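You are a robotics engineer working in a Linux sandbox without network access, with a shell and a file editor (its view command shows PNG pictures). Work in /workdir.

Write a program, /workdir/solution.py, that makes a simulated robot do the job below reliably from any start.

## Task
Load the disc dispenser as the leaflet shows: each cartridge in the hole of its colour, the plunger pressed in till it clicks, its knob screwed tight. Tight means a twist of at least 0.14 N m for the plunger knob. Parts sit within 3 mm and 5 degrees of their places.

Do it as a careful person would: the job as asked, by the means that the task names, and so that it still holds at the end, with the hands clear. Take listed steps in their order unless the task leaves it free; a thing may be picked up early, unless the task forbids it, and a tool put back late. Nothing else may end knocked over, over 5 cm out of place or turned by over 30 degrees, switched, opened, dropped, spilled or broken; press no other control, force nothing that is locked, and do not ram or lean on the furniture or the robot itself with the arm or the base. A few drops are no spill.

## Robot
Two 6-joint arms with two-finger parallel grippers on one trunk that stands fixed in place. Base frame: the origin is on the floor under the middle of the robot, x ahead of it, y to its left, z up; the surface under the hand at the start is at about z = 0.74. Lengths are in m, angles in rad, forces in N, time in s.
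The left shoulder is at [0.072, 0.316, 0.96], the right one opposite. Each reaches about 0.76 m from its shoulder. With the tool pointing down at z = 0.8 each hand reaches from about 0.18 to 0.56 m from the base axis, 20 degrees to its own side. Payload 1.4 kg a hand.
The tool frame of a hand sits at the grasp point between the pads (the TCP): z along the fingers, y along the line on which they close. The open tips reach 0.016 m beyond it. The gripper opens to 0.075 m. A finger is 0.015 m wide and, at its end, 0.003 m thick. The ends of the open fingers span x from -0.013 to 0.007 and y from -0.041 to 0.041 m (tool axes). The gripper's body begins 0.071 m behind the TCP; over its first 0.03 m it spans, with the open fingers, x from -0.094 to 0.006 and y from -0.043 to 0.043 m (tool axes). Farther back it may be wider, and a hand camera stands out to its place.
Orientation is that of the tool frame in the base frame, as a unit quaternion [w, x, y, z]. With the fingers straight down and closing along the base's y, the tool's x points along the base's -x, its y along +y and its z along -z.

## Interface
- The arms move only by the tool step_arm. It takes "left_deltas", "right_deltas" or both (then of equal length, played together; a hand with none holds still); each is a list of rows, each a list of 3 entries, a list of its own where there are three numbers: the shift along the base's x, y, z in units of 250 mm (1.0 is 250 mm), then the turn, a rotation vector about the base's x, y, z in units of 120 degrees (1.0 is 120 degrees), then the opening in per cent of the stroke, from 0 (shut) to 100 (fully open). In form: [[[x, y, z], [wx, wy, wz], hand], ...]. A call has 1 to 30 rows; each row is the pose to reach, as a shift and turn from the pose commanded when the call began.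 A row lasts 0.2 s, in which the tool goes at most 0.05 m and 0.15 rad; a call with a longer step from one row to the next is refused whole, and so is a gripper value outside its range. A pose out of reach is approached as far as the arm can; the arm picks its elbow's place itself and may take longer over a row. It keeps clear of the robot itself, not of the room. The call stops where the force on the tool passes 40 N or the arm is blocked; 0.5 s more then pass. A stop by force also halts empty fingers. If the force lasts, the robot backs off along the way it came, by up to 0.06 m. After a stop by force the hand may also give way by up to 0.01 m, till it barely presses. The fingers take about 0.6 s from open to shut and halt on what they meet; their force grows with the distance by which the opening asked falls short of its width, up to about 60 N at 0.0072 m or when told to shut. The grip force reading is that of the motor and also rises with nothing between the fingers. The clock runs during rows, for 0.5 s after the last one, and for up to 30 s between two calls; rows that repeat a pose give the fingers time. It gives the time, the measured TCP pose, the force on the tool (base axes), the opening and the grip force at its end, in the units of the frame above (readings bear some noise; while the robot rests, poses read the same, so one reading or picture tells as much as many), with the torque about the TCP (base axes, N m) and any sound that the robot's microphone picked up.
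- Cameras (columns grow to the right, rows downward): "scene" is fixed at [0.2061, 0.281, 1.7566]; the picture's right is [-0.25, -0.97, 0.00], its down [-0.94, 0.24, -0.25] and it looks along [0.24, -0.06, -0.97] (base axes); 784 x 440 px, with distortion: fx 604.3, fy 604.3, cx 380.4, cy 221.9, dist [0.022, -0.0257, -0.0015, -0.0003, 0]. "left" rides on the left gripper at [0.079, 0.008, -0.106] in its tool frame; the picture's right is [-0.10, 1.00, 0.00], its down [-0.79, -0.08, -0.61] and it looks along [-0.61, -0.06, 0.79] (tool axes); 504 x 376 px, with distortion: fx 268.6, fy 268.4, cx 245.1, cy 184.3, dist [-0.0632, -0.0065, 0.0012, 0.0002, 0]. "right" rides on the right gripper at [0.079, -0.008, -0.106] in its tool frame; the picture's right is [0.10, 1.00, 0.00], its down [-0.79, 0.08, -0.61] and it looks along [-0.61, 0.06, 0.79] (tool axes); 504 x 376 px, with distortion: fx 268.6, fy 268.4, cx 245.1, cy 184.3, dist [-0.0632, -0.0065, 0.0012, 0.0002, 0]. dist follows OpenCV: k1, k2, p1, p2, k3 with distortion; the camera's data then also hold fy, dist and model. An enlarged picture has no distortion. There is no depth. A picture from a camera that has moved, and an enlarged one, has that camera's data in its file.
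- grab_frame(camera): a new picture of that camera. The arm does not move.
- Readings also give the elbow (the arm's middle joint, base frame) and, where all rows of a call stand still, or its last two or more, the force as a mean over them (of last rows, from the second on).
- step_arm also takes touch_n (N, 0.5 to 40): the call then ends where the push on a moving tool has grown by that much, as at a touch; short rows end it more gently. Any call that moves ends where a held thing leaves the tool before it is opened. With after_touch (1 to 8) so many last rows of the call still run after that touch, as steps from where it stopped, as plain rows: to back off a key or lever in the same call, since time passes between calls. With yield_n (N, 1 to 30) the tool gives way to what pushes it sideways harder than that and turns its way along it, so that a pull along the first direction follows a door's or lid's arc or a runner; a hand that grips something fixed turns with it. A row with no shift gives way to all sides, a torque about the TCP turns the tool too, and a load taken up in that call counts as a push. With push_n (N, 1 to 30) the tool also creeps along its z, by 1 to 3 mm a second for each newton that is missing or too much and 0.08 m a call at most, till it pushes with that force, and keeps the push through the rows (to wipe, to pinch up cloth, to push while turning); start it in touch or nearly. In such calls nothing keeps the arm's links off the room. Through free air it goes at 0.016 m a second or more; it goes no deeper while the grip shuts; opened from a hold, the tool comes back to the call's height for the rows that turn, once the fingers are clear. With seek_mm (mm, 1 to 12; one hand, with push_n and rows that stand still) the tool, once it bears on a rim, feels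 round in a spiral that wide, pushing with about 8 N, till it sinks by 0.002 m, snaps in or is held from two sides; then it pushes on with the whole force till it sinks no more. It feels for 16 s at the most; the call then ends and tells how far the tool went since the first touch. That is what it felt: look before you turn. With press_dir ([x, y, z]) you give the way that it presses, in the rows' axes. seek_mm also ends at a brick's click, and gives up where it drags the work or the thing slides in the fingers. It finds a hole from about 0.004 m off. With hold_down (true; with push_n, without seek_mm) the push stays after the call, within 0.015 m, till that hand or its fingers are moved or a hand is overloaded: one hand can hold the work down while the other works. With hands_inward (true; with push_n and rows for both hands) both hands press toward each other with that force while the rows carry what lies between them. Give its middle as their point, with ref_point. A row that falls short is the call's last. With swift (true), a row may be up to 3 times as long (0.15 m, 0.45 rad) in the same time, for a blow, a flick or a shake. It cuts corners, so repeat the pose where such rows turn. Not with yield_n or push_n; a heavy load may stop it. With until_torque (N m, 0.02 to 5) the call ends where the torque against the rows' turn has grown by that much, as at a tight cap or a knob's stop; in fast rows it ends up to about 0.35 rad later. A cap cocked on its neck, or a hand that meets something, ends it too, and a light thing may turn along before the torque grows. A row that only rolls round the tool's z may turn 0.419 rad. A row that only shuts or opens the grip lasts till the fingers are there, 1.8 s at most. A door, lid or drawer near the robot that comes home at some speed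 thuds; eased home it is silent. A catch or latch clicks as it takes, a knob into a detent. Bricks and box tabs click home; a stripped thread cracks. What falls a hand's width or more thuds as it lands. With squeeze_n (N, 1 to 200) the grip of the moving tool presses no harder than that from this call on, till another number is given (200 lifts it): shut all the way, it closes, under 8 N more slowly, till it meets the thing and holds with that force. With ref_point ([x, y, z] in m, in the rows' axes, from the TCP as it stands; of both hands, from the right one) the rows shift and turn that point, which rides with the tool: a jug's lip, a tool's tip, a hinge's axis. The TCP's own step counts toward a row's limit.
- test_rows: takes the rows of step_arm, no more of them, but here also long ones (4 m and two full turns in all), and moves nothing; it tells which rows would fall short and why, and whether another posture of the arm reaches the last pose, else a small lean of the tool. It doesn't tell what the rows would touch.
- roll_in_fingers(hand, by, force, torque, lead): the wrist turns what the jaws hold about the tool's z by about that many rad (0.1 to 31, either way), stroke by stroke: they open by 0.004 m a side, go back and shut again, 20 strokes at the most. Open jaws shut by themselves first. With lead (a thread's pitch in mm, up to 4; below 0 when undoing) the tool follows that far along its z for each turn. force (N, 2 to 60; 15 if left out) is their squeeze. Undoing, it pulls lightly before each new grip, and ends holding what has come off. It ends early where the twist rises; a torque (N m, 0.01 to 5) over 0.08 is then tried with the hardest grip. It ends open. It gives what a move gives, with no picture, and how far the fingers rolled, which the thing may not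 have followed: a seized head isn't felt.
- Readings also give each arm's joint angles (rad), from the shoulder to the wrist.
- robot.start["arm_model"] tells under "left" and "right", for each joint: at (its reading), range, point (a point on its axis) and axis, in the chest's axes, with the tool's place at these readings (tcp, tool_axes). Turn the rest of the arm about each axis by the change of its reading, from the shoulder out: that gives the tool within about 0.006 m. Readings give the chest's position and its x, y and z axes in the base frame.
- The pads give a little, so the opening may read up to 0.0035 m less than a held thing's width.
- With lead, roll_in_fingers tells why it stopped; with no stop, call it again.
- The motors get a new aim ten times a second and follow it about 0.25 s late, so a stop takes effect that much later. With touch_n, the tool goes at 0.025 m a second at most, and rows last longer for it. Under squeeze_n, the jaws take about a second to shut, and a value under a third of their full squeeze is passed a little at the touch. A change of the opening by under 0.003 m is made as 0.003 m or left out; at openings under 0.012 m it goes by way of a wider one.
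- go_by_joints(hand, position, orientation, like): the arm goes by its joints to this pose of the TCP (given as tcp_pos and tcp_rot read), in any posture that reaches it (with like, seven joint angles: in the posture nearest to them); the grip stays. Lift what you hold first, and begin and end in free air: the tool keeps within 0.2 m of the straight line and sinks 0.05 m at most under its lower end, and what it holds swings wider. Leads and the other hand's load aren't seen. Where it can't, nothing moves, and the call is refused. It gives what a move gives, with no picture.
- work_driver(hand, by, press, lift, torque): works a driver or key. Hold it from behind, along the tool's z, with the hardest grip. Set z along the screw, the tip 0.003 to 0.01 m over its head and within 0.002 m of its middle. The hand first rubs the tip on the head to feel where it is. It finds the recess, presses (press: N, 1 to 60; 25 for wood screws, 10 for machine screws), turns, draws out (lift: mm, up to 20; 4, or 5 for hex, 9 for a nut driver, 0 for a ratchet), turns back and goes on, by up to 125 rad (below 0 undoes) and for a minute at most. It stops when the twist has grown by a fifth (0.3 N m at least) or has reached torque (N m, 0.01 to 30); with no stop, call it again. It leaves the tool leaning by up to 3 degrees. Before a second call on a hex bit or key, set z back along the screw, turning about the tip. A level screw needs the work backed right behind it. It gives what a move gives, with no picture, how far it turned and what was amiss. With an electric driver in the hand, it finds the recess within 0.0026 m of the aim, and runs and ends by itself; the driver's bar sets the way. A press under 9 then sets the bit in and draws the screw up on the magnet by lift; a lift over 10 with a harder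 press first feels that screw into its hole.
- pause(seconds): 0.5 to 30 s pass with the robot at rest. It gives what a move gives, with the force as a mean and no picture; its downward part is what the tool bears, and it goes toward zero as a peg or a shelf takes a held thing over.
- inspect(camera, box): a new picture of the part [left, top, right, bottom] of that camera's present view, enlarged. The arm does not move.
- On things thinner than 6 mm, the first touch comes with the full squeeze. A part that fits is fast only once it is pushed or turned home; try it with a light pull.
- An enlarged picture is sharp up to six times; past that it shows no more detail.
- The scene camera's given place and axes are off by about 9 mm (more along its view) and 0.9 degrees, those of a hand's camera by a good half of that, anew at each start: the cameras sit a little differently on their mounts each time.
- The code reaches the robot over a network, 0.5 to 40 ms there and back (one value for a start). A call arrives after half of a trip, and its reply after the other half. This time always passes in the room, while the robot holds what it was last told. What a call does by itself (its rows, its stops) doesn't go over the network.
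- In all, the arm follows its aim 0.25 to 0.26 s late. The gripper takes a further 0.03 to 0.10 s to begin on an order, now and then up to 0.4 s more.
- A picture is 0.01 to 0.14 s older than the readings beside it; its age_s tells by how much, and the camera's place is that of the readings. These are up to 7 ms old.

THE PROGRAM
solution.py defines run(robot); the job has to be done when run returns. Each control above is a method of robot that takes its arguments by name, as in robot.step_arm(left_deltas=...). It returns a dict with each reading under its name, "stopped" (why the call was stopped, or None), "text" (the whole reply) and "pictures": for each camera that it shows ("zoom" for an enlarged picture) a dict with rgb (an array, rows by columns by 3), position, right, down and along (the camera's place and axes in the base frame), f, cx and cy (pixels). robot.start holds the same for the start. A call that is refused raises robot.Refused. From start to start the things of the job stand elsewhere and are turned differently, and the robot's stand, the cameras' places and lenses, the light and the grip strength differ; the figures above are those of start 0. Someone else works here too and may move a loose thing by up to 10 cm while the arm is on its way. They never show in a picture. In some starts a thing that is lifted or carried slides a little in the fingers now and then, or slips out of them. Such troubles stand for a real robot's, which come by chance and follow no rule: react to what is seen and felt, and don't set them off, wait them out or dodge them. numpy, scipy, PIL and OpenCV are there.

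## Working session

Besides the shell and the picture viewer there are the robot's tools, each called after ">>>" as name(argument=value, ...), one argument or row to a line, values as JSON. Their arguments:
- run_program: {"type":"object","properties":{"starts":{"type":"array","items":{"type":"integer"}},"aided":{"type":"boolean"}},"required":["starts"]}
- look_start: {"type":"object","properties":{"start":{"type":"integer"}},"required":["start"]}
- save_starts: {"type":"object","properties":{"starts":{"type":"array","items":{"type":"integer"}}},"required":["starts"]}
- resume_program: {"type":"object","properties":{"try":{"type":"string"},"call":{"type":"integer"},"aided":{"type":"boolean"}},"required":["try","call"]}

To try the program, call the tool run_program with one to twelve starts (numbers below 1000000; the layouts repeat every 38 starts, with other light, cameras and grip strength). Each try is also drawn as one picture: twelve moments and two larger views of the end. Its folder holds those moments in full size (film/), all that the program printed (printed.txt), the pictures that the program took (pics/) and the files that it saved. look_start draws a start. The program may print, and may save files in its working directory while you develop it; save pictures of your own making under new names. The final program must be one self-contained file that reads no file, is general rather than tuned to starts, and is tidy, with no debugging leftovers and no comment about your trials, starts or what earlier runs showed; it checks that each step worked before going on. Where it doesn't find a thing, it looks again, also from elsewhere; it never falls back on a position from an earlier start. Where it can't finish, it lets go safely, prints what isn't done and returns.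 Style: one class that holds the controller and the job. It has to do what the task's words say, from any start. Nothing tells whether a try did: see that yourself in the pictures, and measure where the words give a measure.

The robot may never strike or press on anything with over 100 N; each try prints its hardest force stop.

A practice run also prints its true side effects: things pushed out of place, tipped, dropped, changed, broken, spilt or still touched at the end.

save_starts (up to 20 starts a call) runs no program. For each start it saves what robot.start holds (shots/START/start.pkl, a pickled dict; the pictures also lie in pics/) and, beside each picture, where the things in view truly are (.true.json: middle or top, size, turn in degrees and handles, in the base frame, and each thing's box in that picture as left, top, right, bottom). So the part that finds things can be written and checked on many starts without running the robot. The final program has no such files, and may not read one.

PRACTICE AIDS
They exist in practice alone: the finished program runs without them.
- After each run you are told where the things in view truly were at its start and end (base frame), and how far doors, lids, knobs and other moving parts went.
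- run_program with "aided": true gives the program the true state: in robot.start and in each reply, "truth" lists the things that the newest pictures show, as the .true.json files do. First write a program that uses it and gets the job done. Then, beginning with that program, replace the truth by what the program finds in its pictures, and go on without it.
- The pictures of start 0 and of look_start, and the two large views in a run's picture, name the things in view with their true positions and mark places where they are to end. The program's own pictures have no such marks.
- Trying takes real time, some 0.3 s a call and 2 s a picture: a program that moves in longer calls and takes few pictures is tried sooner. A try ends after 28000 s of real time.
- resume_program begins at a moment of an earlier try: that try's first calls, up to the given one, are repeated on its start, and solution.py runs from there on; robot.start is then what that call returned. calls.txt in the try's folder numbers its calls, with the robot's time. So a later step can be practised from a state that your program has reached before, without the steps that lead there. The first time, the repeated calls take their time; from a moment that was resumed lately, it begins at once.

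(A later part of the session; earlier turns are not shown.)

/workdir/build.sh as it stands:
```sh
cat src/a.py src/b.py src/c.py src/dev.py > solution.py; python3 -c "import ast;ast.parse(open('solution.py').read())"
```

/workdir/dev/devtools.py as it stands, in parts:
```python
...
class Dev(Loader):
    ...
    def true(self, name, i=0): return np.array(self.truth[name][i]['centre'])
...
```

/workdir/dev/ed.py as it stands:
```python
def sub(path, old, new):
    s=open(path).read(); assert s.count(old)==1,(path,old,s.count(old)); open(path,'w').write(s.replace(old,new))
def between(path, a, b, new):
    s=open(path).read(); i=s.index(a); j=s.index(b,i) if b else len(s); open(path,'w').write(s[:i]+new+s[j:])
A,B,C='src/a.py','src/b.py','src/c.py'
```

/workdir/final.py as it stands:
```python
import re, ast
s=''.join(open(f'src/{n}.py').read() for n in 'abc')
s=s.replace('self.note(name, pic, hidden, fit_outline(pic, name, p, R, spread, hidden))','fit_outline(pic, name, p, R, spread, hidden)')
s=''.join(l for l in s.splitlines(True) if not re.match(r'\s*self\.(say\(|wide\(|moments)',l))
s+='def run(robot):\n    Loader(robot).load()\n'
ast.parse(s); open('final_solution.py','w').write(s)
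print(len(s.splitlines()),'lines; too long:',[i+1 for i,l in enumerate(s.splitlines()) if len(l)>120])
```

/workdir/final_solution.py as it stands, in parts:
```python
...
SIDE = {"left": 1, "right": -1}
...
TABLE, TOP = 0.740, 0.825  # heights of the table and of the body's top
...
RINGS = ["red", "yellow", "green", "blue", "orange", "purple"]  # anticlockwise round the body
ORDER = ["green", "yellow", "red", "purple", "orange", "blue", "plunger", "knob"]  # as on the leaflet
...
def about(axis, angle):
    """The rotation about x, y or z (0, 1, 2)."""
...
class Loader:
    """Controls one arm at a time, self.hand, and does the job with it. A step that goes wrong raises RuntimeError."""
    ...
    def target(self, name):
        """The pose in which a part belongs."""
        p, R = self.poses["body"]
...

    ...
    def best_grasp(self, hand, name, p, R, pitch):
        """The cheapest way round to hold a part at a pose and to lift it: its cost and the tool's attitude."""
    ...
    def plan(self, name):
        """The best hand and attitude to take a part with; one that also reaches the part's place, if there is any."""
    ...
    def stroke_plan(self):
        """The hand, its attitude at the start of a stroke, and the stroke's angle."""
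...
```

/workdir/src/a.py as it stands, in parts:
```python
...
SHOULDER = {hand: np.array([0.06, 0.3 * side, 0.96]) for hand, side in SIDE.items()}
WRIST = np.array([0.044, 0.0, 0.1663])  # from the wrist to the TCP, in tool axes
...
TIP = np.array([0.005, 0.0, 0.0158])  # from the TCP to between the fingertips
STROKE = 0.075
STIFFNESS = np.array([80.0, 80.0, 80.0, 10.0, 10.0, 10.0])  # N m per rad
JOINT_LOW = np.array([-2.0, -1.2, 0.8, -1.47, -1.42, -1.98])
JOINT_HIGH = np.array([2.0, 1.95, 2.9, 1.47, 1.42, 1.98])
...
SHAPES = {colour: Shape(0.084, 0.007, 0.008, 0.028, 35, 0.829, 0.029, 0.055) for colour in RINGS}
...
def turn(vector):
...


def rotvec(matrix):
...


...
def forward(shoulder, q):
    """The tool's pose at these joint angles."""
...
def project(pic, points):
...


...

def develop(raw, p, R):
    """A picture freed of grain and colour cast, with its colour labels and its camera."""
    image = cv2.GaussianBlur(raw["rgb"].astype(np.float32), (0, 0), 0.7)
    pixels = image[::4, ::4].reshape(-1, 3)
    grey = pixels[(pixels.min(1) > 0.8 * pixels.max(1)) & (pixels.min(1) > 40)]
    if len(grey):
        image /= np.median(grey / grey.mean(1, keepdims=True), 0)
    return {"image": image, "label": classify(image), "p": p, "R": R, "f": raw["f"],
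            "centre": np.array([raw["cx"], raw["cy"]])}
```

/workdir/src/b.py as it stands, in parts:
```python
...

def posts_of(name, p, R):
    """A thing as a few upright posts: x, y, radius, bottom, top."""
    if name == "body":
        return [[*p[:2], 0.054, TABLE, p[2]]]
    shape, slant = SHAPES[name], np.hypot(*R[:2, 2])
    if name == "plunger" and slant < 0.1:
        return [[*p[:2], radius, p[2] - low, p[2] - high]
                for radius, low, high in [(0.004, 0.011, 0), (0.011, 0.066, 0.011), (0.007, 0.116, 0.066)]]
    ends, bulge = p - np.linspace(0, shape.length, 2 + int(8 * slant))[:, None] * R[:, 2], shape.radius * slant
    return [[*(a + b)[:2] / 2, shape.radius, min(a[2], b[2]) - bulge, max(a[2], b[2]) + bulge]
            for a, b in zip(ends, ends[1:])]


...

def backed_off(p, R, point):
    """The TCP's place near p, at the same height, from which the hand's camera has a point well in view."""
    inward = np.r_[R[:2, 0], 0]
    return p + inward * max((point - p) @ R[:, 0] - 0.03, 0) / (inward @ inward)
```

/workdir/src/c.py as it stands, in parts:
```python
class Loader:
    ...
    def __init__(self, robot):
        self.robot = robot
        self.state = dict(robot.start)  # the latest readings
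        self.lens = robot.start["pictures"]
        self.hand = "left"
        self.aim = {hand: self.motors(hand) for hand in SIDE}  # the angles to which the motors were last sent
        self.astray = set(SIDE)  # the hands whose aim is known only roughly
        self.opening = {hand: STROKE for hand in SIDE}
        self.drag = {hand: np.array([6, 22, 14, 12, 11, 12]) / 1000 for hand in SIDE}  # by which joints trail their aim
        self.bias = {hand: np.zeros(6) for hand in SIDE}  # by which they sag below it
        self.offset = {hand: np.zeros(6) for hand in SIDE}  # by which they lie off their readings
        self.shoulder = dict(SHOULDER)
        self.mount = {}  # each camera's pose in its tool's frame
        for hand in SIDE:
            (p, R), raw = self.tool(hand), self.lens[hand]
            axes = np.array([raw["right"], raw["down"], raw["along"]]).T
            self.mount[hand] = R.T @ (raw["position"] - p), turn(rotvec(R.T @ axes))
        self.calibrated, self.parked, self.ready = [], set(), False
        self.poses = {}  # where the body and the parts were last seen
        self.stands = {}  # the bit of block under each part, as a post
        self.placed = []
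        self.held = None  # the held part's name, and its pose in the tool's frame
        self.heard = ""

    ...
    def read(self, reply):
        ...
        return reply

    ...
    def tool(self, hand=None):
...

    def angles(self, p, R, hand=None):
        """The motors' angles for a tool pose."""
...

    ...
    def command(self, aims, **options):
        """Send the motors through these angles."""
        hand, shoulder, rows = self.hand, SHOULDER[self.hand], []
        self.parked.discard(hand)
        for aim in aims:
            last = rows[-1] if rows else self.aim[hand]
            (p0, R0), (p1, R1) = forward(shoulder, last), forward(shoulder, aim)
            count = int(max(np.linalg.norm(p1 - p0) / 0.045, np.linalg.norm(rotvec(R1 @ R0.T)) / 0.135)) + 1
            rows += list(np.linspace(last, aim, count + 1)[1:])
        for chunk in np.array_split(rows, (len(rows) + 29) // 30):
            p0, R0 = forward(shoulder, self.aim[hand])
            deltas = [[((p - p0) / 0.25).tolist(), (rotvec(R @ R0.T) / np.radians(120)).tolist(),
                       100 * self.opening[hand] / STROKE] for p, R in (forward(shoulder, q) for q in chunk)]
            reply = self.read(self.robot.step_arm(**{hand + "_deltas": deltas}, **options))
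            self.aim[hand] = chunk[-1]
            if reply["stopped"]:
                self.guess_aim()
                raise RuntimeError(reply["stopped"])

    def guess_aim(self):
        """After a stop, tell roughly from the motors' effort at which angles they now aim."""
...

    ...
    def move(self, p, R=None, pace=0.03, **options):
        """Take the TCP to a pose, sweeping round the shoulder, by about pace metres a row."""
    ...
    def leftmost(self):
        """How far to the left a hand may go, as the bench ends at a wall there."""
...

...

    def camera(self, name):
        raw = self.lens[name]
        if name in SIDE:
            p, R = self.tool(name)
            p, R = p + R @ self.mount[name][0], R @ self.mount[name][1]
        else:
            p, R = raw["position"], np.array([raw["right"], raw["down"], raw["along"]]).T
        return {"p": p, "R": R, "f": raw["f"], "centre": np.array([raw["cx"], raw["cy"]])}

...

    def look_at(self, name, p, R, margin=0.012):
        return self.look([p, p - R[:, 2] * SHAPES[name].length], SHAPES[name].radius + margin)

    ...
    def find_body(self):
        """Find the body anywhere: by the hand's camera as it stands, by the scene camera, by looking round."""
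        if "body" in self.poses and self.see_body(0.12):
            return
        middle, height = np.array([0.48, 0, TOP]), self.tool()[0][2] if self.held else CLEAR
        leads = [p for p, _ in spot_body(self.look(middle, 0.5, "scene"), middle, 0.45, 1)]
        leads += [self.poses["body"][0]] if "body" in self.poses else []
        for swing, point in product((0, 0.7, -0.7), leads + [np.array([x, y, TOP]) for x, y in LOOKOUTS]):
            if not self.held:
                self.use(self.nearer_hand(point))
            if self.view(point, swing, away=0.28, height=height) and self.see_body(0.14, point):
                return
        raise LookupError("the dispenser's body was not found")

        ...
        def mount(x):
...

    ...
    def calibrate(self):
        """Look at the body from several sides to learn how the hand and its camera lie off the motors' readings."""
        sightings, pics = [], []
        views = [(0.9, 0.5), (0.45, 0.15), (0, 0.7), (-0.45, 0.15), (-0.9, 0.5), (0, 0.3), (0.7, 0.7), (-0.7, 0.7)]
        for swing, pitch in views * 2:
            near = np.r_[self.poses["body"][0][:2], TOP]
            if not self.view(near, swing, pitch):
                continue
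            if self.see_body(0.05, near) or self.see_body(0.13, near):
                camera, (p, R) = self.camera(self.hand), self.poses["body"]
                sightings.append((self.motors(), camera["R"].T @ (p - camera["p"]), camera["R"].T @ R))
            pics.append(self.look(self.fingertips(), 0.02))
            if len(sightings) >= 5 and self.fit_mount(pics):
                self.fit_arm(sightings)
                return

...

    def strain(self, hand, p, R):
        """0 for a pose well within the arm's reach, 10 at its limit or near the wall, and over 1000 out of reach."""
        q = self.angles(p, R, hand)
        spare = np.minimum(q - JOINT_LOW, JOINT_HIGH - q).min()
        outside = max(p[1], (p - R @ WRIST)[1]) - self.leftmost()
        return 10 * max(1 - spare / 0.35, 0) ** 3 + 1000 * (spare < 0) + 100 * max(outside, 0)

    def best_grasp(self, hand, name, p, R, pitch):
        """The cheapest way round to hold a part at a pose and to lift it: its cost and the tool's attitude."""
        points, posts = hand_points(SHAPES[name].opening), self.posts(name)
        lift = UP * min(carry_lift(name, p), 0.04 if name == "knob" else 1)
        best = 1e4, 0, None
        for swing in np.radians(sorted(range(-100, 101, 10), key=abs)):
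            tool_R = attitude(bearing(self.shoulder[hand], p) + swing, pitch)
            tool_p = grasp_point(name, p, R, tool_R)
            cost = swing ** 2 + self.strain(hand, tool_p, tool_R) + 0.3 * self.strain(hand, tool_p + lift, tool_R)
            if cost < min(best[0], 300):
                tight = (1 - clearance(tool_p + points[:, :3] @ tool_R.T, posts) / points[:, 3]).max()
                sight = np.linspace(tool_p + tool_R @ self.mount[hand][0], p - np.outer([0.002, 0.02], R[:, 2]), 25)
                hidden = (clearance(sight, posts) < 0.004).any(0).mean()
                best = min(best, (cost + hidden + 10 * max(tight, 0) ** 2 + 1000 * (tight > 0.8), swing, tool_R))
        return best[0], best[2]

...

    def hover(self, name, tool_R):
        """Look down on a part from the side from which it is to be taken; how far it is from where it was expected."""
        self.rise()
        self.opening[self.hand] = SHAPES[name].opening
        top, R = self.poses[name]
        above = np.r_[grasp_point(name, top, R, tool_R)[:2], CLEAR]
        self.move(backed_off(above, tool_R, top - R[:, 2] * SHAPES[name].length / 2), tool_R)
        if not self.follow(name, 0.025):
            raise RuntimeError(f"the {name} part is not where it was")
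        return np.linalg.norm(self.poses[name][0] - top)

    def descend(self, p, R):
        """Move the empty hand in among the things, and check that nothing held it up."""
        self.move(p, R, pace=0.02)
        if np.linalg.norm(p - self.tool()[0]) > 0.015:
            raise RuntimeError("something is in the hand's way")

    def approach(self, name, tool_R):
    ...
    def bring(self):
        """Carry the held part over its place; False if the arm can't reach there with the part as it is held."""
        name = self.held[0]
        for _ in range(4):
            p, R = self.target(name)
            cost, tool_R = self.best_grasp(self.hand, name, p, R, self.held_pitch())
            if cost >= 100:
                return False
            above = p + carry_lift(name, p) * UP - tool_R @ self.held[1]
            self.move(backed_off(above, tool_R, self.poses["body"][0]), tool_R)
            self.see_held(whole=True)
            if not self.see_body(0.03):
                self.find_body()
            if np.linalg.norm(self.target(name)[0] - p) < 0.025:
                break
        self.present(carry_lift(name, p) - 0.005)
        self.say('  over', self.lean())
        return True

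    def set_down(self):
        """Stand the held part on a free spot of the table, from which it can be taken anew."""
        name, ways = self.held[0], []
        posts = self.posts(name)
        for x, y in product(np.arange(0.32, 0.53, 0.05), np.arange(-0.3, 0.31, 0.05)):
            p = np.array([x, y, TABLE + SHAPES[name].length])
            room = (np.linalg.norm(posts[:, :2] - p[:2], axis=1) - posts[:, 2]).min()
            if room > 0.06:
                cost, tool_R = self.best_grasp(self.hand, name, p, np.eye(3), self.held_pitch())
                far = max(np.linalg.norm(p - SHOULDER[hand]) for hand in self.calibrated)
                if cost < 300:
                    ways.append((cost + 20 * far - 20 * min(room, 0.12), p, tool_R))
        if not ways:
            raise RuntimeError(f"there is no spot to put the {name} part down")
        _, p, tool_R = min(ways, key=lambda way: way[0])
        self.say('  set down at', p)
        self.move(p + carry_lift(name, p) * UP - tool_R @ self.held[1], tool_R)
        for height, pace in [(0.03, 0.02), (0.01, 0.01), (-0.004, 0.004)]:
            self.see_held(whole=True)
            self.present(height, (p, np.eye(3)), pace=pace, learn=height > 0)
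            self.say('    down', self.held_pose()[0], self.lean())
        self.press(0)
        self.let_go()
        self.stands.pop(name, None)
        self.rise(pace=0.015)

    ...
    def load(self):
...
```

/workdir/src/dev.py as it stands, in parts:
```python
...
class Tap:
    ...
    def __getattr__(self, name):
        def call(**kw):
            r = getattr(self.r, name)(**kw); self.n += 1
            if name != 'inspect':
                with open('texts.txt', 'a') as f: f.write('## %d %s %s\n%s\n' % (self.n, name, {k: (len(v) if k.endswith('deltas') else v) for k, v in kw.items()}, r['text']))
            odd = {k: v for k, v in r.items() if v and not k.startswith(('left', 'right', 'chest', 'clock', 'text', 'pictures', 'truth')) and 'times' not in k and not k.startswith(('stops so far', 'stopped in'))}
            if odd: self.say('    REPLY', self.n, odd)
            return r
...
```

```bash
cd /workdir; grep -l "head pan" runs/02[345]_start*/texts.txt; for f in $(grep -l "head pan" runs/02[345]_start*/texts.txt); do echo $f; grep "head pan" $f | sort | uniq -c | sort -rn | head -3; done; ls shots | head -50 | tr '\n' ' '; python3 - <<'E'
import pickle,glob,json,numpy as np
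for s in sorted(glob.glob('shots/*/start.pkl'),key=lambda s:int(s.split('/')[1])):
    d=pickle.load(open(s,'rb')); p=d['pictures']
    sc=p.get('scene')
    print(s.split('/')[1], list(p), None if sc is None else (sc['rgb'].shape, np.round(sc['position'],2), np.round(sc['along'],2), round(sc['f'])), [k for k in d if 'head' in k])
E
```

```text
runs/025_start34/texts.txt
runs/025_start34/texts.txt
     74 head pan, tilt: [0.326, 1.201]
0 1 10 11 12 13 14 15 16 17 18 19 2 20 21 22 23 24 25 26 27 28 29 3 30 31 32 33 34 35 36 37 4 5 6 7 8 9 0 ['scene', 'right', 'left'] ((440, 784, 3), array([0.21, 0.28, 1.76]), array([ 0.24, -0.06, -0.97]), 604) []
1 ['scene', 'right', 'left'] ((440, 784, 3), array([ 0.21, -0.22,  1.83]), array([ 0.29,  0.23, -0.93]), 604) []
2 ['scene', 'right', 'left'] ((440, 784, 3), array([ 0.11, -0.05,  1.79]), array([ 0.32,  0.18, -0.93]), 604) []
3 ['scene', 'right', 'left'] ((440, 784, 3), array([ 0.19, -0.08,  1.75]), array([ 0.28,  0.17, -0.95]), 604) []
4 ['scene', 'right', 'left'] ((440, 784, 3), array([0.09, 0.08, 2.17]), array([ 0.26, -0.14, -0.96]), 604) []
5 ['scene', 'right', 'left'] ((440, 784, 3), array([ 0.33, -0.61,  1.41]), array([ 0.12,  0.75, -0.65]), 504) []
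6 ['scene', 'right', 'left'] ((440, 784, 3), array([0.28, 0.14, 1.76]), array([ 0.16, -0.09, -0.98]), 507) []
7 ['scene', 'right', 'left'] ((440, 784, 3), array([ 0.2 , -0.08,  1.79]), array([ 0.26,  0.21, -0.94]), 604) []
8 ['scene', 'right', 'left'] ((440, 784, 3), array([ 0.29, -0.17,  1.69]), array([ 0.23,  0.27, -0.93]), 604) []
9 ['scene', 'right', 'left'] ((440, 784, 3), array([0.25, 0.41, 1.72]), array([ 0.17, -0.34, -0.92]), 546) []
10 ['scene', 'right', 'left'] ((440, 784, 3), array([ 0.23, -0.13,  1.74]), array([ 0.21,  0.11, -0.97]), 514) []
11 ['scene', 'right', 'left'] ((440, 784, 3), array([0.27, 0.01, 1.7 ]), array([ 0.2 ,  0.13, -0.97]), 555) []
12 ['scene', 'right', 'left'] ((440, 784, 3), array([0.21, 0.32, 1.81]), array([ 0.25, -0.3 , -0.92]), 558) []
13 ['scene', 'right', 'left'] ((440, 784, 3), array([-0.16, -1.05,  1.17]), array([ 0.47,  0.86, -0.18]), 604) []
14 ['scene', 'right', 'left'] ((440, 784, 3), array([ 0.27, -0.32,  1.68]), array([ 0.22,  0.35, -0.91]), 604) []
15 ['scene', 'right', 'left'] ((440, 784, 3), array([0.22, 0.02, 1.79]), array([ 0.28,  0.12, -0.95]), 604) []
16 ['scene', 'right', 'left'] ((440, 784, 3), array([0.24, 0.27, 1.79]), array([ 0.25, -0.12, -0.96]), 578) []
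17 ['scene', 'right', 'left'] ((440, 784, 3), array([0.1 , 0.46, 1.66]), array([ 0.3 , -0.43, -0.85]), 439) []
18 ['scene', 'right', 'left'] ((440, 784, 3), array([0.12, 0.02, 1.84]), array([ 0.35, -0.03, -0.94]), 604) []
19 ['scene', 'right', 'left'] ((440, 784, 3), array([0.21, 0.15, 1.83]), array([ 0.22, -0.11, -0.97]), 604) []
20 ['scene', 'right', 'left'] ((440, 784, 3), array([0.02, 0.39, 1.68]), array([ 0.47, -0.5 , -0.73]), 604) []
21 ['scene', 'right', 'left'] ((440, 784, 3), array([ 0.29, -0.16,  1.72]), array([ 0.15,  0.19, -0.97]), 531) []
22 ['scene', 'right', 'left'] ((440, 784, 3), array([ 0.23, -0.16,  1.71]), array([ 0.25,  0.08, -0.97]), 544) []
23 ['scene', 'right', 'left'] ((440, 784, 3), array([ 0.29, -0.2 ,  1.69]), array([ 0.16,  0.21, -0.96]), 579) []
24 ['scene', 'right', 'left'] ((440, 784, 3), array([0.24, 0.12, 1.83]), array([ 0.18, -0.07, -0.98]), 526) []
25 ['scene', 'right', 'left'] ((440, 784, 3), array([-0.83, -1.09,  2.17]), array([ 0.59,  0.56, -0.58]), 604) []
26 ['scene', 'right', 'left'] ((440, 784, 3), array([0.22, 0.  , 1.68]), array([ 0.31, -0.01, -0.95]), 591) []
27 ['scene', 'right', 'left'] ((440, 784, 3), array([ 0.15, -0.18,  1.74]), array([ 0.32,  0.26, -0.91]), 604) []
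28 ['scene', 'right', 'left'] ((440, 784, 3), array([ 0.14, -0.13,  1.69]), array([ 0.35, -0.05, -0.94]), 514) []
29 ['scene', 'right', 'left'] ((440, 784, 3), array([ 0.26, -0.17,  1.68]), array([ 0.25,  0.27, -0.93]), 487) []
30 ['scene', 'right', 'left'] ((440, 784, 3), array([ 0.3 , -0.54,  1.57]), array([ 0.28,  0.58, -0.76]), 564) []
31 ['scene', 'right', 'left'] ((440, 784, 3), array([ 0.28, -0.07,  1.73]), array([ 0.22,  0.2 , -0.95]), 500) []
32 ['scene', 'right', 'left'] ((440, 784, 3), array([ 0.15, -0.13,  1.73]), array([ 0.36,  0.14, -0.92]), 592) []
33 ['scene', 'right', 'left'] ((440, 784, 3), array([ 0.24, -0.22,  1.77]), array([ 0.21,  0.3 , -0.93]), 604) []
34 ['scene', 'right', 'left'] ((440, 784, 3), array([0.01, 0.02, 1.47]), array([ 0.34,  0.12, -0.93]), 359) ['head pan, tilt']
35 ['scene', 'right', 'left'] ((440, 784, 3), array([ 0.28, -0.18,  1.7 ]), array([ 0.16,  0.27, -0.95]), 604) []
36 ['scene', 'right', 'left'] ((440, 784, 3), array([0.14, 0.05, 1.71]), array([ 0.35,  0.1 , -0.93]), 604) []
37 ['scene', 'right', 'left'] ((440, 784, 3), array([ 0.17, -0.14,  1.84]), array([ 0.24,  0.14, -0.96]), 489) []
```

```bash
cd /workdir; cp -r src src_v6; python3 - <<'E'
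exec(open('dev/ed.py').read())
sub(A,'''STROKE = 0.075
''','''CAMERA = np.array([0.079, 0.0, -0.106])  # from the TCP to the hand's camera
STROKE = 0.075
''')
sub(A,'''def develop(raw, p, R):''','''def camera_pose(raw):
    return np.array(raw["position"]), np.array([raw["right"], raw["down"], raw["along"]]).T


def develop(raw, p, R):''')
sub(B,'''def posts_of(name, p, R):''','''def crowding(shoulder, p, R):
    """How far a hand at this pose is inside the room that it should leave round the robot's shoulder and trunk."""
    camera, wrist = p + R @ CAMERA, p - R @ WRIST
    return max(0.125 - np.hypot(*(camera - shoulder)[:2]), 0.15 - np.hypot(*(wrist - shoulder)[:2]),
               min(0.22 - camera[0], 0.9 - camera[2]), min(0.26 - p[0], 0.9 - p[2]), 0)


def posts_of(name, p, R):''')
between(B,'''

def backed_off(''',None,'\n\n')
sub(C,'''            (p, R), raw = self.tool(hand), self.lens[hand]
            axes = np.array([raw["right"], raw["down"], raw["along"]]).T
            self.mount[hand] = R.T @ (raw["position"] - p), turn(rotvec(R.T @ axes))
''','''            (p, R), (camera_p, camera_R) = self.tool(hand), camera_pose(self.lens[hand])
            self.mount[hand] = R.T @ (camera_p - p), turn(rotvec(R.T @ camera_R))
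''')
sub(C,'''            if reply["stopped"]:
                self.guess_aim()
                raise RuntimeError(reply["stopped"])
''','''            if reply["stopped"] or "out of reach" in reply["text"]:
                self.guess_aim()
                raise RuntimeError(reply["stopped"] or "the arm fell short of a pose")
''')
between(C,'    def camera(self, name):','    def look_at(','''    def camera(self):
        raw, (p, R), (mount_p, mount_R) = self.lens[self.hand], self.tool(), self.mount[self.hand]
        return {"p": p + R @ mount_p, "R": R @ mount_R, "f": raw["f"], "centre": np.array([raw["cx"], raw["cy"]])}

    def overview(self):
        """All that the scene camera shows."""
        height, width = self.lens["scene"]["rgb"].shape[:2]
        raw = self.robot.inspect(camera="scene", box=[0, 0, width, height])["pictures"]["zoom"]
        return develop(raw, *camera_pose(raw))

    def look(self, points, margin):
        """An enlarged picture, by the hand's camera, of some points and a margin round them."""
        camera, points = self.camera(), np.atleast_2d(points)
        uv = project(camera, points)
        pad = margin * camera["f"] / np.maximum((points - camera["p"]) @ camera["R"][:, 2:], 0.05)
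        size = np.array(self.lens[self.hand]["rgb"].shape[1::-1])
        low = np.clip((uv - pad).min(0), 0, size - 40)
        high = np.clip((uv + pad).max(0), low + 40, size)
        raw = self.robot.inspect(camera=self.hand, box=[int(v) for v in (*low, *high)])["pictures"]["zoom"]
        return develop(raw, camera["p"], camera["R"])

''')
sub(C,'self.look(middle, 0.5, "scene")','self.overview()')
s=open(C).read().replace('self.camera(self.hand)','self.camera()'); open(C,'w').write(s)
between(C,'    def strain(','    def best_grasp','''    def strain(self, hand, p, R):
        """0 for an easy pose, about 10 at the joints' limits or close to the wall or the robot, 1000 beyond reach."""
        q = self.angles(p, R, hand)
        spare = np.minimum(q - JOINT_LOW, JOINT_HIGH - q).min()
        outside = max(p[1], (p - R @ WRIST)[1]) - self.leftmost()
        inside = crowding(SHOULDER[hand], p, R)
        return (10 * max(1 - spare / 0.35, 0) ** 3 + 100 * max(outside, 0) + 500 * inside
                + 1000 * (spare < 0 or inside > 0.015))

''')
sub(C,'''    def hover(self, name, tool_R):''','''    def stand_back(self, p, R, point):
        """Go to a pose, or as far back from it at that height as gives the camera a good view of a point."""
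        inward = np.r_[R[:2, 0], 0]
        back = p + inward * max((point - p) @ R[:, 0] - 0.03, 0) / (inward @ inward)
        self.move(min(np.linspace(back, p, 8), key=lambda spot: crowding(SHOULDER[self.hand], spot, R)), R)

    def hover(self, name, tool_R):''')
sub(C,'self.move(backed_off(above, tool_R, top - R[:, 2] * SHAPES[name].length / 2), tool_R)','self.stand_back(above, tool_R, top - R[:, 2] * SHAPES[name].length / 2)')
sub(C,'self.move(backed_off(above, tool_R, self.poses["body"][0]), tool_R)','self.stand_back(above, tool_R, self.poses["body"][0])')
sub(C,'''        if np.linalg.norm(p - self.tool()[0]) > 0.015:
            raise''','''        if np.linalg.norm(p - self.tool()[0]) > 0.015:
            self.astray.add(self.hand)
            raise''')
sub(C,'np.arange(0.32, 0.53, 0.05), np.arange(-0.3, 0.31, 0.05)','np.arange(0.35, 0.56, 0.05), np.arange(-0.3, 0.31, 0.05)')
sub('src/dev.py',"('stops so far', 'stopped in')","('stops so far', 'stopped in', 'head pan')")
E
tail -20 src/b.py; python3 - <<'E'
import glob,json,numpy as np
f=sorted(glob.glob('/workdir/shots/0/pics/*.true.json'))[0]; print(open(f).read()[:1500])
E
```

```text
def clearance(points, posts):
    """How far points are from the table and from the posts; negative inside them."""
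    aside = np.linalg.norm(points[..., None, :2] - posts[:, :2], axis=-1) - posts[:, 2]
    beyond = np.maximum(points[..., None, 2] - posts[:, 4], posts[:, 3] - points[..., None, 2])
    apart = np.hypot(np.maximum(aside, 0), np.maximum(beyond, 0)) + np.minimum(np.maximum(aside, beyond), 0)
    return np.minimum(apart.min(-1, initial=1), points[..., 2] - TABLE)


def grasp_point(name, p, R, tool_R):
    """Where the TCP is when it holds a part at that pose."""
    return p - R[:, 2] * SHAPES[name].hold - tool_R @ PAD


def carry_lift(name, p):
    """How far a part with its top at p has to rise to pass over everything."""
    return max((0.905 if name == "knob" else 0.878) + SHAPES[name].length - p[2], 0.02)


{"time_s": 0.0, "things": [{"name": "dispenser body", "centre": [0.419, 0.122, 0.782], "size": [0.12, 0.12, 0.085], "yaw": 61.0, "tilt": 0, "foot_top_z": [0.74, 0.825], "box": [-1, 193, 86, 269]}, {"name": "disc cartridge", "centre": [0.522, 0.318, 0.787], "size": [0.014, 0.014, 0.084], "yaw": -100.0, "tilt": 0, "foot_top_z": [0.745, 0.829]}, {"name": "disc cartridge", "centre": [0.486, 0.371, 0.787], "size": [0.014, 0.014, 0.084], "yaw": -100.0, "tilt": 0, "foot_top_z": [0.745, 0.829]}, {"name": "disc cartridge", "centre": [0.514, 0.274, 0.787], "size": [0.014, 0.014, 0.084], "yaw": -100.0, "tilt": 0, "foot_top_z": [0.745, 0.829]}, {"name": "disc cartridge", "centre": [0.47, 0.282, 0.787], "size": [0.014, 0.014, 0.084], "yaw": -100.0, "tilt": 0, "foot_top_z": [0.745, 0.829]}, {"name": "disc cartridge", "centre": [0.53, 0.363, 0.787], "size": [0.014, 0.014, 0.084], "yaw": -100.0, "tilt": 0, "foot_top_z": [0.745, 0.829], "box": [183, 264, 186, 277]}, {"name": "disc cartridge", "centre": [0.478, 0.327, 0.787], "size": [0.014, 0.014, 0.084], "yaw": -100.0, "tilt": 0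, "foot_top_z": [0.745, 0.829]}, {"name": "dispenser plunger", "centre": [0.506, -0.041, 0.803], "size": [0.022, 0.022, 0.116], "yaw": -74.0, "tilt": 0, "foot_top_z": [0.745, 0.861], "box": [-28, 256, 7, 297]}, {"name": "plunger knob", "centre": [0.602, -0.109, 0.755], "size": [0.04, 0.04, 0.031], "yaw": -24.0, "tilt": 0, "foot_top_z": [0.74, 0.771], "box": [-2, 269, 21, 287]}, {"name": "plunger block", "centre": [0.5
```

```bash
cd /workdir; python3 - <<'E'
exec(open('dev/ed.py').read())
sub(C,"inside = crowding(SHOULDER[hand], p, R)","inside = crowding(SHOULDER[hand], *forward(SHOULDER[hand], q))")
sub(C,"key=lambda spot: crowding(SHOULDER[self.hand], spot, R)), R)","key=lambda spot: max(self.strain(self.hand, spot, R), 5)), R)")
E
ls dev; python3 - <<'E'
import glob,json,numpy as np
for s in range(38):
    T={}
    for f in sorted(glob.glob(f'/workdir/shots/{s}/pics/*.true.json')):
        for t in json.load(open(f))['things']: T[(t['name'],tuple(t['centre']))]=t
    g=lambda n:[k[1][:2] for k in T if k[0]==n]
    c=np.array(g('disc cartridge'))
    print(s,'body',g('dispenser body'),'pl',g('dispenser plunger'),'knob',g('plunger knob'),'carts',len(c),c.min(0) if len(c) else '',c.max(0) if len(c) else '', sorted({k[0] for k in T}-{'dispenser body','dispenser plunger','plunger knob','disc cartridge','plunger block'}))
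E
```

```text
a3.pkl
a3.py
a3b.py
base.py
cache_021_start0.pkl
cache_021_start1.pkl
cache_021_start12.pkl
cache_021_start18.pkl
cache_021_start29.pkl
cache_021_start30.pkl
cache_021_start5.pkl
cache_021_start6.pkl
cache_021_start8.pkl
cache_021_start9.pkl
cache_023_start0.pkl
cache_023_start10.pkl
cache_023_start11.pkl
cache_023_start14.pkl
cache_023_start15.pkl
cache_023_start16.pkl
cache_023_start17.pkl
cache_023_start18.pkl
cache_023_start19.pkl
cache_023_start20.pkl
cache_023_start21.pkl
cache_023_start5.pkl
core.py
core2.py
devtools.py
e1.py
e10.py
e11.py
e12.py
e13.py
e2.py
e3.py
e4.py
e5.py
e6.py
e7.py
e8.py
e9.py
ed.py
fit.py
hues.py
kin0.py
last_solution.py
rect.py
sheet.py
show.py
t1.py
t10.py
t11.py
t12.py
t13.py
t14.py
t15.py
t16.py
t17.py
t18.py
t19.py
t2.py
t20.py
t21.py
t3.py
t4.py
t5.py
t6.py
t7.py
t8.py
t9.py
tips.py
vis0.py
0 body [(0.419, 0.122)] pl [(0.506, -0.041)] knob [(0.602, -0.109)] carts 6 [0.47  0.274] [0.53  0.371] ['cartridge block']
1 body [(0.567, -0.06)] pl [(0.48, -0.231)] knob [(0.561, -0.188)] carts 6 [0.46  0.097] [0.542 0.197] []
2 body [(0.453, 0.01)] pl [(0.455, -0.159)] knob [(0.52, -0.341)] carts 6 [0.479 0.199] [0.538 0.295] ['cartridge block']
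3 body [(0.436, -0.008)] pl [(0.538, -0.173)] knob [(0.429, -0.221)] carts 6 [0.459 0.195] [0.544 0.295] ['cartridge block']
4 body [(0.448, -0.018)] pl [(0.626, -0.203)] knob [(0.54, -0.188)] carts 6 [0.51 0.11] [0.568 0.205] []
5 body [(0.421, 0.041)] pl [(0.45, -0.097)] knob [(0.483, -0.244)] carts 6 [0.461 0.169] [0.511 0.261] ['cartridge block']
6 body [(0.45, -0.039)] pl [(0.59, -0.115)] knob [(0.446, -0.173)] carts 6 [0.445 0.139] [0.532 0.239] ['cartridge block']
7 body [(0.484, 0.044)] pl [(0.417, -0.179)] knob [(0.496, -0.272)] carts 6 [0.449 0.192] [0.513 0.29 ] ['cartridge block']
8 body [(0.539, -0.075)] pl [(0.544, -0.235)] knob [(0.316, -0.124)] carts 6 [0.448 0.109] [0.533 0.21 ] ['cartridge block']
9 body [(0.406, -0.077)] pl [(0.524, -0.085)] knob [(0.559, 0.081)] carts 6 [0.497 0.25 ] [0.577 0.35 ] ['cartridge block']
10 body [(0.377, -0.081)] pl [(0.542, -0.232)] knob [(0.433, -0.291)] carts 6 [0.504 0.058] [0.59  0.158] ['cartridge block']
11 body [(0.439, 0.047)] pl [(0.596, 0.022)] knob [(0.592, -0.122)] carts 6 [0.456 0.165] [0.535 0.266] ['cartridge block']
12 body [(0.511, -0.01)] pl [(0.58, -0.182)] knob [(0.637, 0.086)] carts 6 [0.413 0.128] [0.494 0.228] ['cartridge block']
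13 body [(0.419, -0.104)] pl [(0.572, -0.28)] knob [(0.567, -0.046)] carts 6 [0.375 0.065] [0.466 0.164] ['cartridge block']
14 body [(0.49, -0.118)] pl [(0.494, -0.251)] knob [(0.579, 0.015)] carts 6 [0.414 0.006] [0.469 0.1  ] ['cartridge block']
15 body [(0.542, 0.101)] pl [(0.364, -0.056)] knob [(0.434, -0.211)] carts 6 [0.475 0.226] [0.55  0.326] []
16 body [(0.554, 0.155)] pl [(0.425, 0.079)] knob [(0.478, -0.151)] carts 6 [0.487 0.275] [0.572 0.375] []
17 body [(0.485, -0.061)] pl [(0.606, -0.199)] knob [(0.582, -0.31)] carts 6 [0.418 0.097] [0.503 0.197] ['cartridge block']
18 body [(0.548, 0.102)] pl [(0.567, -0.036)] knob [(0.685, -0.105)] carts 6 [0.47  0.288] [0.523 0.382] ['cartridge block']
19 body [(0.49, 0.001)] pl [(0.358, -0.037)] knob [(0.483, -0.334)] carts 6 [0.508 0.188] [0.574 0.286] []
20 body [(0.565, -0.348)] pl [(0.393, -0.145)] knob [(0.528, -0.222)] carts 6 [ 0.364 -0.026] [0.435 0.073] ['cartridge block']
21 body [(0.384, 0.031)] pl [(0.413, -0.146)] knob [(0.348, -0.275)] carts 6 [0.466 0.184] [0.539 0.284] ['cartridge block']
22 body [(0.422, -0.075)] pl [(0.555, -0.264)] knob [(0.588, -0.137)] carts 6 [0.489 0.081] [0.576 0.181] ['cartridge block']
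23 body [(0.427, -0.118)] pl [(0.438, -0.27)] knob [(0.547, -0.059)] carts 6 [0.434 0.039] [0.499 0.137] ['cartridge block']
24 body [(0.505, 0.04)] pl [(0.587, -0.118)] knob [(0.608, -0.263)] carts 6 [0.422 0.174] [0.483 0.271] ['cartridge block']
25 body [(0.533, 0.098)] pl [(0.573, -0.114)] knob [(0.492, -0.055)] carts 6 [0.34  0.073] [0.405 0.171] ['cartridge block']
26 body [(0.537, -0.065)] pl [(0.583, -0.229)] knob [(0.358, -0.127)] carts 6 [0.484 0.083] [0.541 0.178] ['cartridge block']
27 body [(0.523, -0.02)] pl [(0.502, -0.205)] knob [(0.595, -0.314)] carts 6 [0.348 0.08 ] [0.41  0.177] ['cartridge block']
28 body [(0.408, -0.127)] pl [(0.564, -0.314)] knob [(0.598, -0.148)] carts 6 [0.516 0.051] [0.58  0.149] ['cartridge block']
29 body [(0.577, -0.018)] pl [(0.456, -0.128)] knob [(0.451, -0.281)] carts 6 [0.53  0.197] [0.597 0.296] ['cartridge block']
30 body [(0.574, 0.092)] pl [(0.434, 0.017)] knob [(0.605, -0.277)] carts 6 [0.426 0.212] [0.507 0.313] ['cartridge block']
31 body [(0.423, -0.019)] pl [(0.641, -0.121)] knob [(0.627, 0.101)] carts 6 [0.503 0.197] [0.593 0.296] ['cartridge block']
32 body [(0.388, 0.045)] pl [(0.445, -0.191)] knob [(0.447, -0.334)] carts 6 [0.539 0.082] [0.593 0.176] ['cartridge block']
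33 body [(0.431, 0.005)] pl [(0.432, -0.171)] knob [(0.612, -0.255)] carts 6 [0.431 0.142] [0.488 0.237] ['cartridge block']
34 body [(0.358, -0.014)] pl [(0.437, -0.229)] knob [(0.527, -0.057)] carts 6 [0.397 0.117] [0.459 0.214] ['cartridge block']
35 body [(0.43, -0.062)] pl [(0.59, -0.224)] knob [(0.441, -0.178)] carts 6 [0.407 0.096] [0.453 0.187] ['cartridge block']
36 body [(0.483, -0.023)] pl [(0.44, -0.22)] knob [(0.373, -0.041)] carts 6 [0.418 0.092] [0.483 0.19 ] ['cartridge block']
37 body [(0.476, -0.02)] pl [(0.603, -0.164)] knob [(0.465, -0.302)] carts 6 [0.502 0.183] [0.566 0.281] []
```

```bash
cd /workdir; python3 final.py; cat > dev/t22.py <<'E'
import glob,json,pickle,sys,time
exec(open('final_solution.py').read())
class Fake:
    def __init__(s,start): s.start=start
real=crowding
def mk(s):
    x=Loader(Fake(pickle.load(open(f'shots/{s}/start.pkl','rb')))); x.calibrated=list(SIDE)
    T={}
    for f in sorted(glob.glob(f'shots/{s}/pics/*.true.json')):
        for t in json.load(open(f))['things']: T[(t['name'],tuple(t['centre']))]=t
    i=0
    for t in T.values():
        p=np.r_[t['centre'][:2],t['foot_top_z'][1]]; R=about(2,np.radians(t['yaw']))
        n={'dispenser body':'body','dispenser plunger':'plunger','plunger knob':'knob'}.get(t['name'])
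        if t['name']=='disc cartridge': n=RINGS[i]; i+=1
        if n: x.poses[n]=p,R
        if n in RINGS+['plunger']: x.stands[n]=[*p[:2],0.028,TABLE,0.777]
    return x
if __name__=='__main__':
  for s in map(int,sys.argv[1:]):
    out=[]
    for mode in (0,1):
        crowding=real if mode else (lambda *a:0)
        x=mk(s); row=[]
        for n in ORDER:
            try:
                h,R=x.plan(n); x.hand=h; pitch=np.arccos(-R[2,2])
                row.append('%s%2d %4.1f/%4.1f'%(h[0],round(np.degrees(pitch)),x.best_grasp(h,n,*x.poses[n],pitch)[0],min(99,x.best_grasp(h,n,*x.target(n),pitch)[0])))
            except RuntimeError as e: row.append(str(e))
            x.placed.append(n)
        h,R,a=x.stroke_plan(); row.append('%s %.2f %d'%(h[0],a,np.degrees(np.arccos(-R[2,2]))))
        out.append(' | '.join(row))
    print('%2d'%s,out[0]); 
    if out[1]!=out[0]: print(' *',out[1])
E
time python3 dev/t22.py 8 10 19 20 21 25 26 27 32 34 36 13
```

```text
1297 lines; too long: []
 8 l45  0.1/ 0.0 | l50  0.0/ 0.7 | r55  0.0/ 0.0 | r50  0.6/ 0.0 | l45  0.0/ 0.2 | l40  0.0/ 0.3 | r35  0.0/ 0.0 | r30  0.1/ 0.5 | r 1.90 35
10 l35  0.2/ 0.0 | l30  0.0/ 0.0 | l35  0.1/ 0.0 | l30  0.0/ 0.0 | l40  0.0/ 0.3 | l30  0.0/ 0.1 | r25  0.1/ 0.0 | r20  0.0/ 0.5 | r 2.60 14
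19 l30  0.1/ 0.0 | l30  0.0/ 0.0 | l35  0.0/ 0.6 | l40  0.0/ 0.0 | l35  0.0/ 0.0 | l30  0.0/ 0.0 | l35  0.0/ 0.0 | r30  0.1/ 0.5 | r 2.00 35
20 r25  0.0/ 0.0 | r30  0.0/ 0.0 | r30  0.0/ 0.0 | r35  0.0/ 0.4 | r35  0.0/ 0.2 | r30  0.0/ 0.0 | r30  0.0/ 0.0 | r25  0.0/ 0.5 | r 2.20 29
21 l25  0.0/ 0.0 | l25  0.0/ 0.0 | l25  0.0/ 0.0 | l25  0.0/ 0.0 | l25  0.0/ 0.0 | l25  0.0/ 0.0 | r25  0.0/ 0.0 | r20  0.0/ 0.5 | r 2.60 14
25 l35  0.0/ 0.0 | l35  0.0/ 0.1 | l30  0.0/ 0.1 | l25  0.0/ 0.0 | l25  0.0/ 0.0 | l30  0.0/ 0.0 | r50  0.0/ 0.4 | l30  0.1/ 0.5 | l 2.20 35
26 l45  0.0/ 0.1 | r55  0.1/ 0.0 | r55  0.3/ 0.0 | r50  0.0/ 0.0 | l40  0.0/ 0.1 | l40  0.0/ 0.1 | r35  0.0/ 0.0 | r30  0.1/ 0.5 | r 1.90 35
27 r35  0.0/ 0.1 | r35  0.2/ 0.0 | r35  0.3/ 0.0 | r35  0.0/ 0.0 | l40  0.0/ 0.1 | l45  0.0/ 1.0 | r35  0.0/ 0.2 | r30  0.1/ 0.7 | r 1.70 35
32 l40  0.0/ 0.0 | l30  0.0/ 0.1 | l40  0.0/ 0.0 | l30  0.0/ 0.0 | l35  0.1/ 0.1 | l30  0.1/ 0.1 | r25  0.0/ 0.0 | r20  0.0/ 0.5 | r 2.50 14
34 l25  0.0/ 0.0 | l25  0.0/ 0.0 | l25  0.0/ 0.0 | l25  0.0/ 0.0 | l25  0.0/ 0.0 | l25  0.0/ 0.0 | r25  0.0/ 0.0 | r20  0.0/ 0.5 | r 2.60 14
36 l30  0.0/ 0.0 | l30  0.0/ 0.2 | l40  0.0/ 0.5 | l40  0.0/ 0.0 | l35  0.0/ 0.1 | l30  0.0/ 0.0 | r30  0.0/ 0.0 | r25  0.0/ 0.5 | r 2.40 35
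13 l40  0.0/ 0.1 | l35  0.0/ 0.3 | l30  0.0/ 0.0 | l30  0.0/ 0.0 | l35  0.0/ 0.0 | r30  0.0/ 0.0 | r30  0.1/ 0.0 | r35  0.6/ 0.5 | r 2.60 14
real	0m36.049s
user	0m36.131s
sys	0m0.068s
```

```bash
cd /workdir; sh build.sh; cat src/test_setdown.py >> solution.py; tail -12 solution.py
```

```text
        p, R = self.held_pose()
        return 'top %s lean %s #%d' % ((self.held[1] * 1000).round(1), np.degrees(R[:2, 2]).round(1), self.count - 1)
def run(robot):
    t = time.time(); x = Dev(robot); x.load()
    x.say('end', 'real %.0f cpu %.0f' % (time.time() - t, time.process_time()), {h: ((x.bias[h] * 1000).round(), (x.drag[h] * 1000).round()) for h in SIDE})
class Dev(Dev):
    done = set()
    def bring(self):
        name = self.held[0]
        if name in ('green', 'purple', 'plunger', 'knob') and name not in self.done:
            self.done.add(name); return False
        return super().bring()
```

>>> run_program(
  starts=[34,35,36,37],
)

```text
start 34: the program ran to its end; ended at 1034 s after 804 calls; force stops 0; side effects: none; picture: runs/027_start34/film.png
truly, at the start (base frame, m): dispenser body middle [0.358, -0.014, 0.782], turned -11.0 degrees; disc cartridge middle [0.45, 0.161, 0.787], turned -102.0 degrees; disc cartridge middle [0.415, 0.214, 0.787], turned -102.0 degrees; disc cartridge middle [0.441, 0.117, 0.787], turned -102.0 degrees; disc cartridge middle [0.397, 0.126, 0.787], turned -102.0 degrees; disc cartridge middle [0.459, 0.205, 0.787], turned -102.0 degrees; disc cartridge middle [0.406, 0.17, 0.787], turned -102.0 degrees; dispenser plunger middle [0.437, -0.229, 0.803], turned -114.0 degrees; plunger knob middle [0.527, -0.057, 0.755], turned 106.0 degrees; cartridge block middle [0.428, 0.165, 0.757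], turned -102.0 degrees; plunger block middle [0.437, -0.229, 0.76], turned -114.0 degrees
truly, at the end (base frame, m): dispenser body middle [0.358, -0.013, 0.782], turned -14.0 degrees; disc cartridge middle [0.39, -0.004, 0.812], turned -148.0 degrees; disc cartridge middle [0.365, 0.019, 0.812], turned -154.0 degrees; disc cartridge middle [0.334, 0.01, 0.812], turned -126.0 degrees; disc cartridge middle [0.326, -0.022, 0.812], turned -138.0 degrees; disc cartridge middle [0.35, -0.045, 0.812], turned -141.0 degrees; disc cartridge middle [0.382, -0.036, 0.812], turned -150.0 degrees; dispenser plunger middle [0.358, -0.013, 0.833], turned -85.0 degrees; plunger knob middle [0.358, -0.013, 0.895], turned 120.0 degrees; cartridge block middle [0.428, 0.165, 0.757], turned -102.0 degrees; plunger block middle [0.437, -0.229, 0.76], turned -114.0 degrees

start 35: the program ran to its end; ended at 1024 s after 799 calls; force stops 0; side effects: none; picture: runs/027_start35/film.png
truly, at the start (base frame, m): dispenser body middle [0.43, -0.062, 0.782], turned 73.0 degrees; disc cartridge middle [0.452, 0.141, 0.787], turned -90.0 degrees; disc cartridge middle [0.408, 0.187, 0.787], turned -90.0 degrees; disc cartridge middle [0.452, 0.096, 0.787], turned -90.0 degrees; disc cartridge middle [0.407, 0.097, 0.787], turned -90.0 degrees; disc cartridge middle [0.453, 0.186, 0.787], turned -90.0 degrees; disc cartridge middle [0.407, 0.142, 0.787], turned -90.0 degrees; dispenser plunger middle [0.59, -0.224, 0.803], turned -103.0 degrees; plunger knob middle [0.441, -0.178, 0.755], turned -95.0 degrees; cartridge block middle [0.43, 0.142, 0.757], turned -90.0 degrees; plunger block middle [0.59, -0.224, 0.76], turned -103.0 degrees
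truly, at the end (base frame, m): dispenser body middle [0.428, -0.059, 0.782], turned 66.0 degrees; disc cartridge middle [0.425, -0.026, 0.812], turned -118.0 degrees; disc cartridge middle [0.398, -0.046, 0.812], turned -126.0 degrees; disc cartridge middle [0.402, -0.079, 0.812], turned -121.0 degrees; disc cartridge middle [0.432, -0.092, 0.812], turned -127.0 degrees; disc cartridge middle [0.459, -0.073, 0.812], turned -132.0 degrees; disc cartridge middle [0.455, -0.04, 0.812], turned -113.0 degrees; dispenser plunger middle [0.428, -0.059, 0.833], turned -84.0 degrees; plunger knob middle [0.428, -0.059, 0.895], turned -85.0 degrees; cartridge block middle [0.43, 0.142, 0.757], turned -90.0 degrees

start 36: the program ran to its end; ended at 1098 s after 824 calls; force stops 0; side effects: none; picture: runs/027_start36/film.png
truly, at the start (base frame, m): dispenser body middle [0.483, -0.023, 0.782], turned 8.0 degrees; disc cartridge middle [0.472, 0.135, 0.787], turned -104.0 degrees; disc cartridge middle [0.44, 0.19, 0.787], turned -104.0 degrees; disc cartridge middle [0.462, 0.092, 0.787], turned -104.0 degrees; disc cartridge middle [0.418, 0.103, 0.787], turned -104.0 degrees; disc cartridge middle [0.483, 0.179, 0.787], turned -104.0 degrees; disc cartridge middle [0.429, 0.146, 0.787], turned -104.0 degrees; dispenser plunger middle [0.44, -0.22, 0.803], turned -101.0 degrees; plunger knob middle [0.373, -0.041, 0.755], turned -172.0 degrees; cartridge block middle [0.451, 0.141, 0.757], turned -104.0 degrees; plunger block middle [0.44, -0.22, 0.76], turned -101.0 degrees
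truly, at the end (base frame, m): dispenser body middle [0.478, -0.018, 0.782], turned -1.0 degrees; disc cartridge middle [0.507, -0.002, 0.812], turned -126.0 degrees; disc cartridge middle [0.479, 0.015, 0.812], turned -142.0 degrees; disc cartridge middle [0.45, -0.001, 0.812], turned -125.0 degrees; disc cartridge middle [0.45, -0.034, 0.812], turned -135.0 degrees; disc cartridge middle [0.478, -0.051, 0.812], turned -136.0 degrees; disc cartridge middle [0.507, -0.035, 0.812], turned -145.0 degrees; dispenser plunger middle [0.478, -0.018, 0.833], turned -89.0 degrees; plunger knob middle [0.478, -0.018, 0.895], turned 172.0 degrees; cartridge block middle [0.451, 0.141, 0.757], turned -104.0 degrees; plunger block middle [0.44, -0.22, 0.76], turned -101.0 degrees

start 37: the program ran to its end; ended at 636 s after 568 calls; force stops 0; side effects: none; picture: runs/027_start37/film.png
truly, at the start (base frame, m): dispenser body middle [0.476, -0.02, 0.782], turned 88.0 degrees; disc cartridge middle [0.556, 0.237, 0.787], turned -78.0 degrees; disc cartridge middle [0.502, 0.271, 0.787], turned -78.0 degrees; disc cartridge middle [0.566, 0.193, 0.787], turned -78.0 degrees; disc cartridge middle [0.522, 0.183, 0.787], turned -78.0 degrees; disc cartridge middle [0.546, 0.281, 0.787], turned -78.0 degrees; disc cartridge middle [0.512, 0.227, 0.787], turned -78.0 degrees; dispenser plunger middle [0.603, -0.164, 0.803], turned -89.0 degrees; plunger knob middle [0.465, -0.302, 0.755], turned -161.0 degrees
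truly, at the end (base frame, m): dispenser body middle [0.476, -0.02, 0.782], turned 88.0 degrees; disc cartridge middle [0.461, 0.009, 0.812], turned -107.0 degrees; disc cartridge middle [0.443, -0.019, 0.812], turned -114.0 degrees; disc cartridge middle [0.459, -0.049, 0.812], turned -106.0 degrees; disc cartridge middle [0.492, -0.05, 0.812], turned -82.0 degrees; disc cartridge middle [0.51, -0.021, 0.812], turned -111.0 degrees; disc cartridge middle [0.494, 0.007, 0.812], turned -103.0 degrees; dispenser plunger middle [0.476, -0.02, 0.833], turned -68.0 degrees; plunger knob middle [0.352, -0.249, 0.755], turned -150.0 degrees; cartridge block middle [0.534, 0.232, 0.757], turned -78.0 degrees
Not done: knob - the knob part could not be put in place: the knob part is out of reach
```

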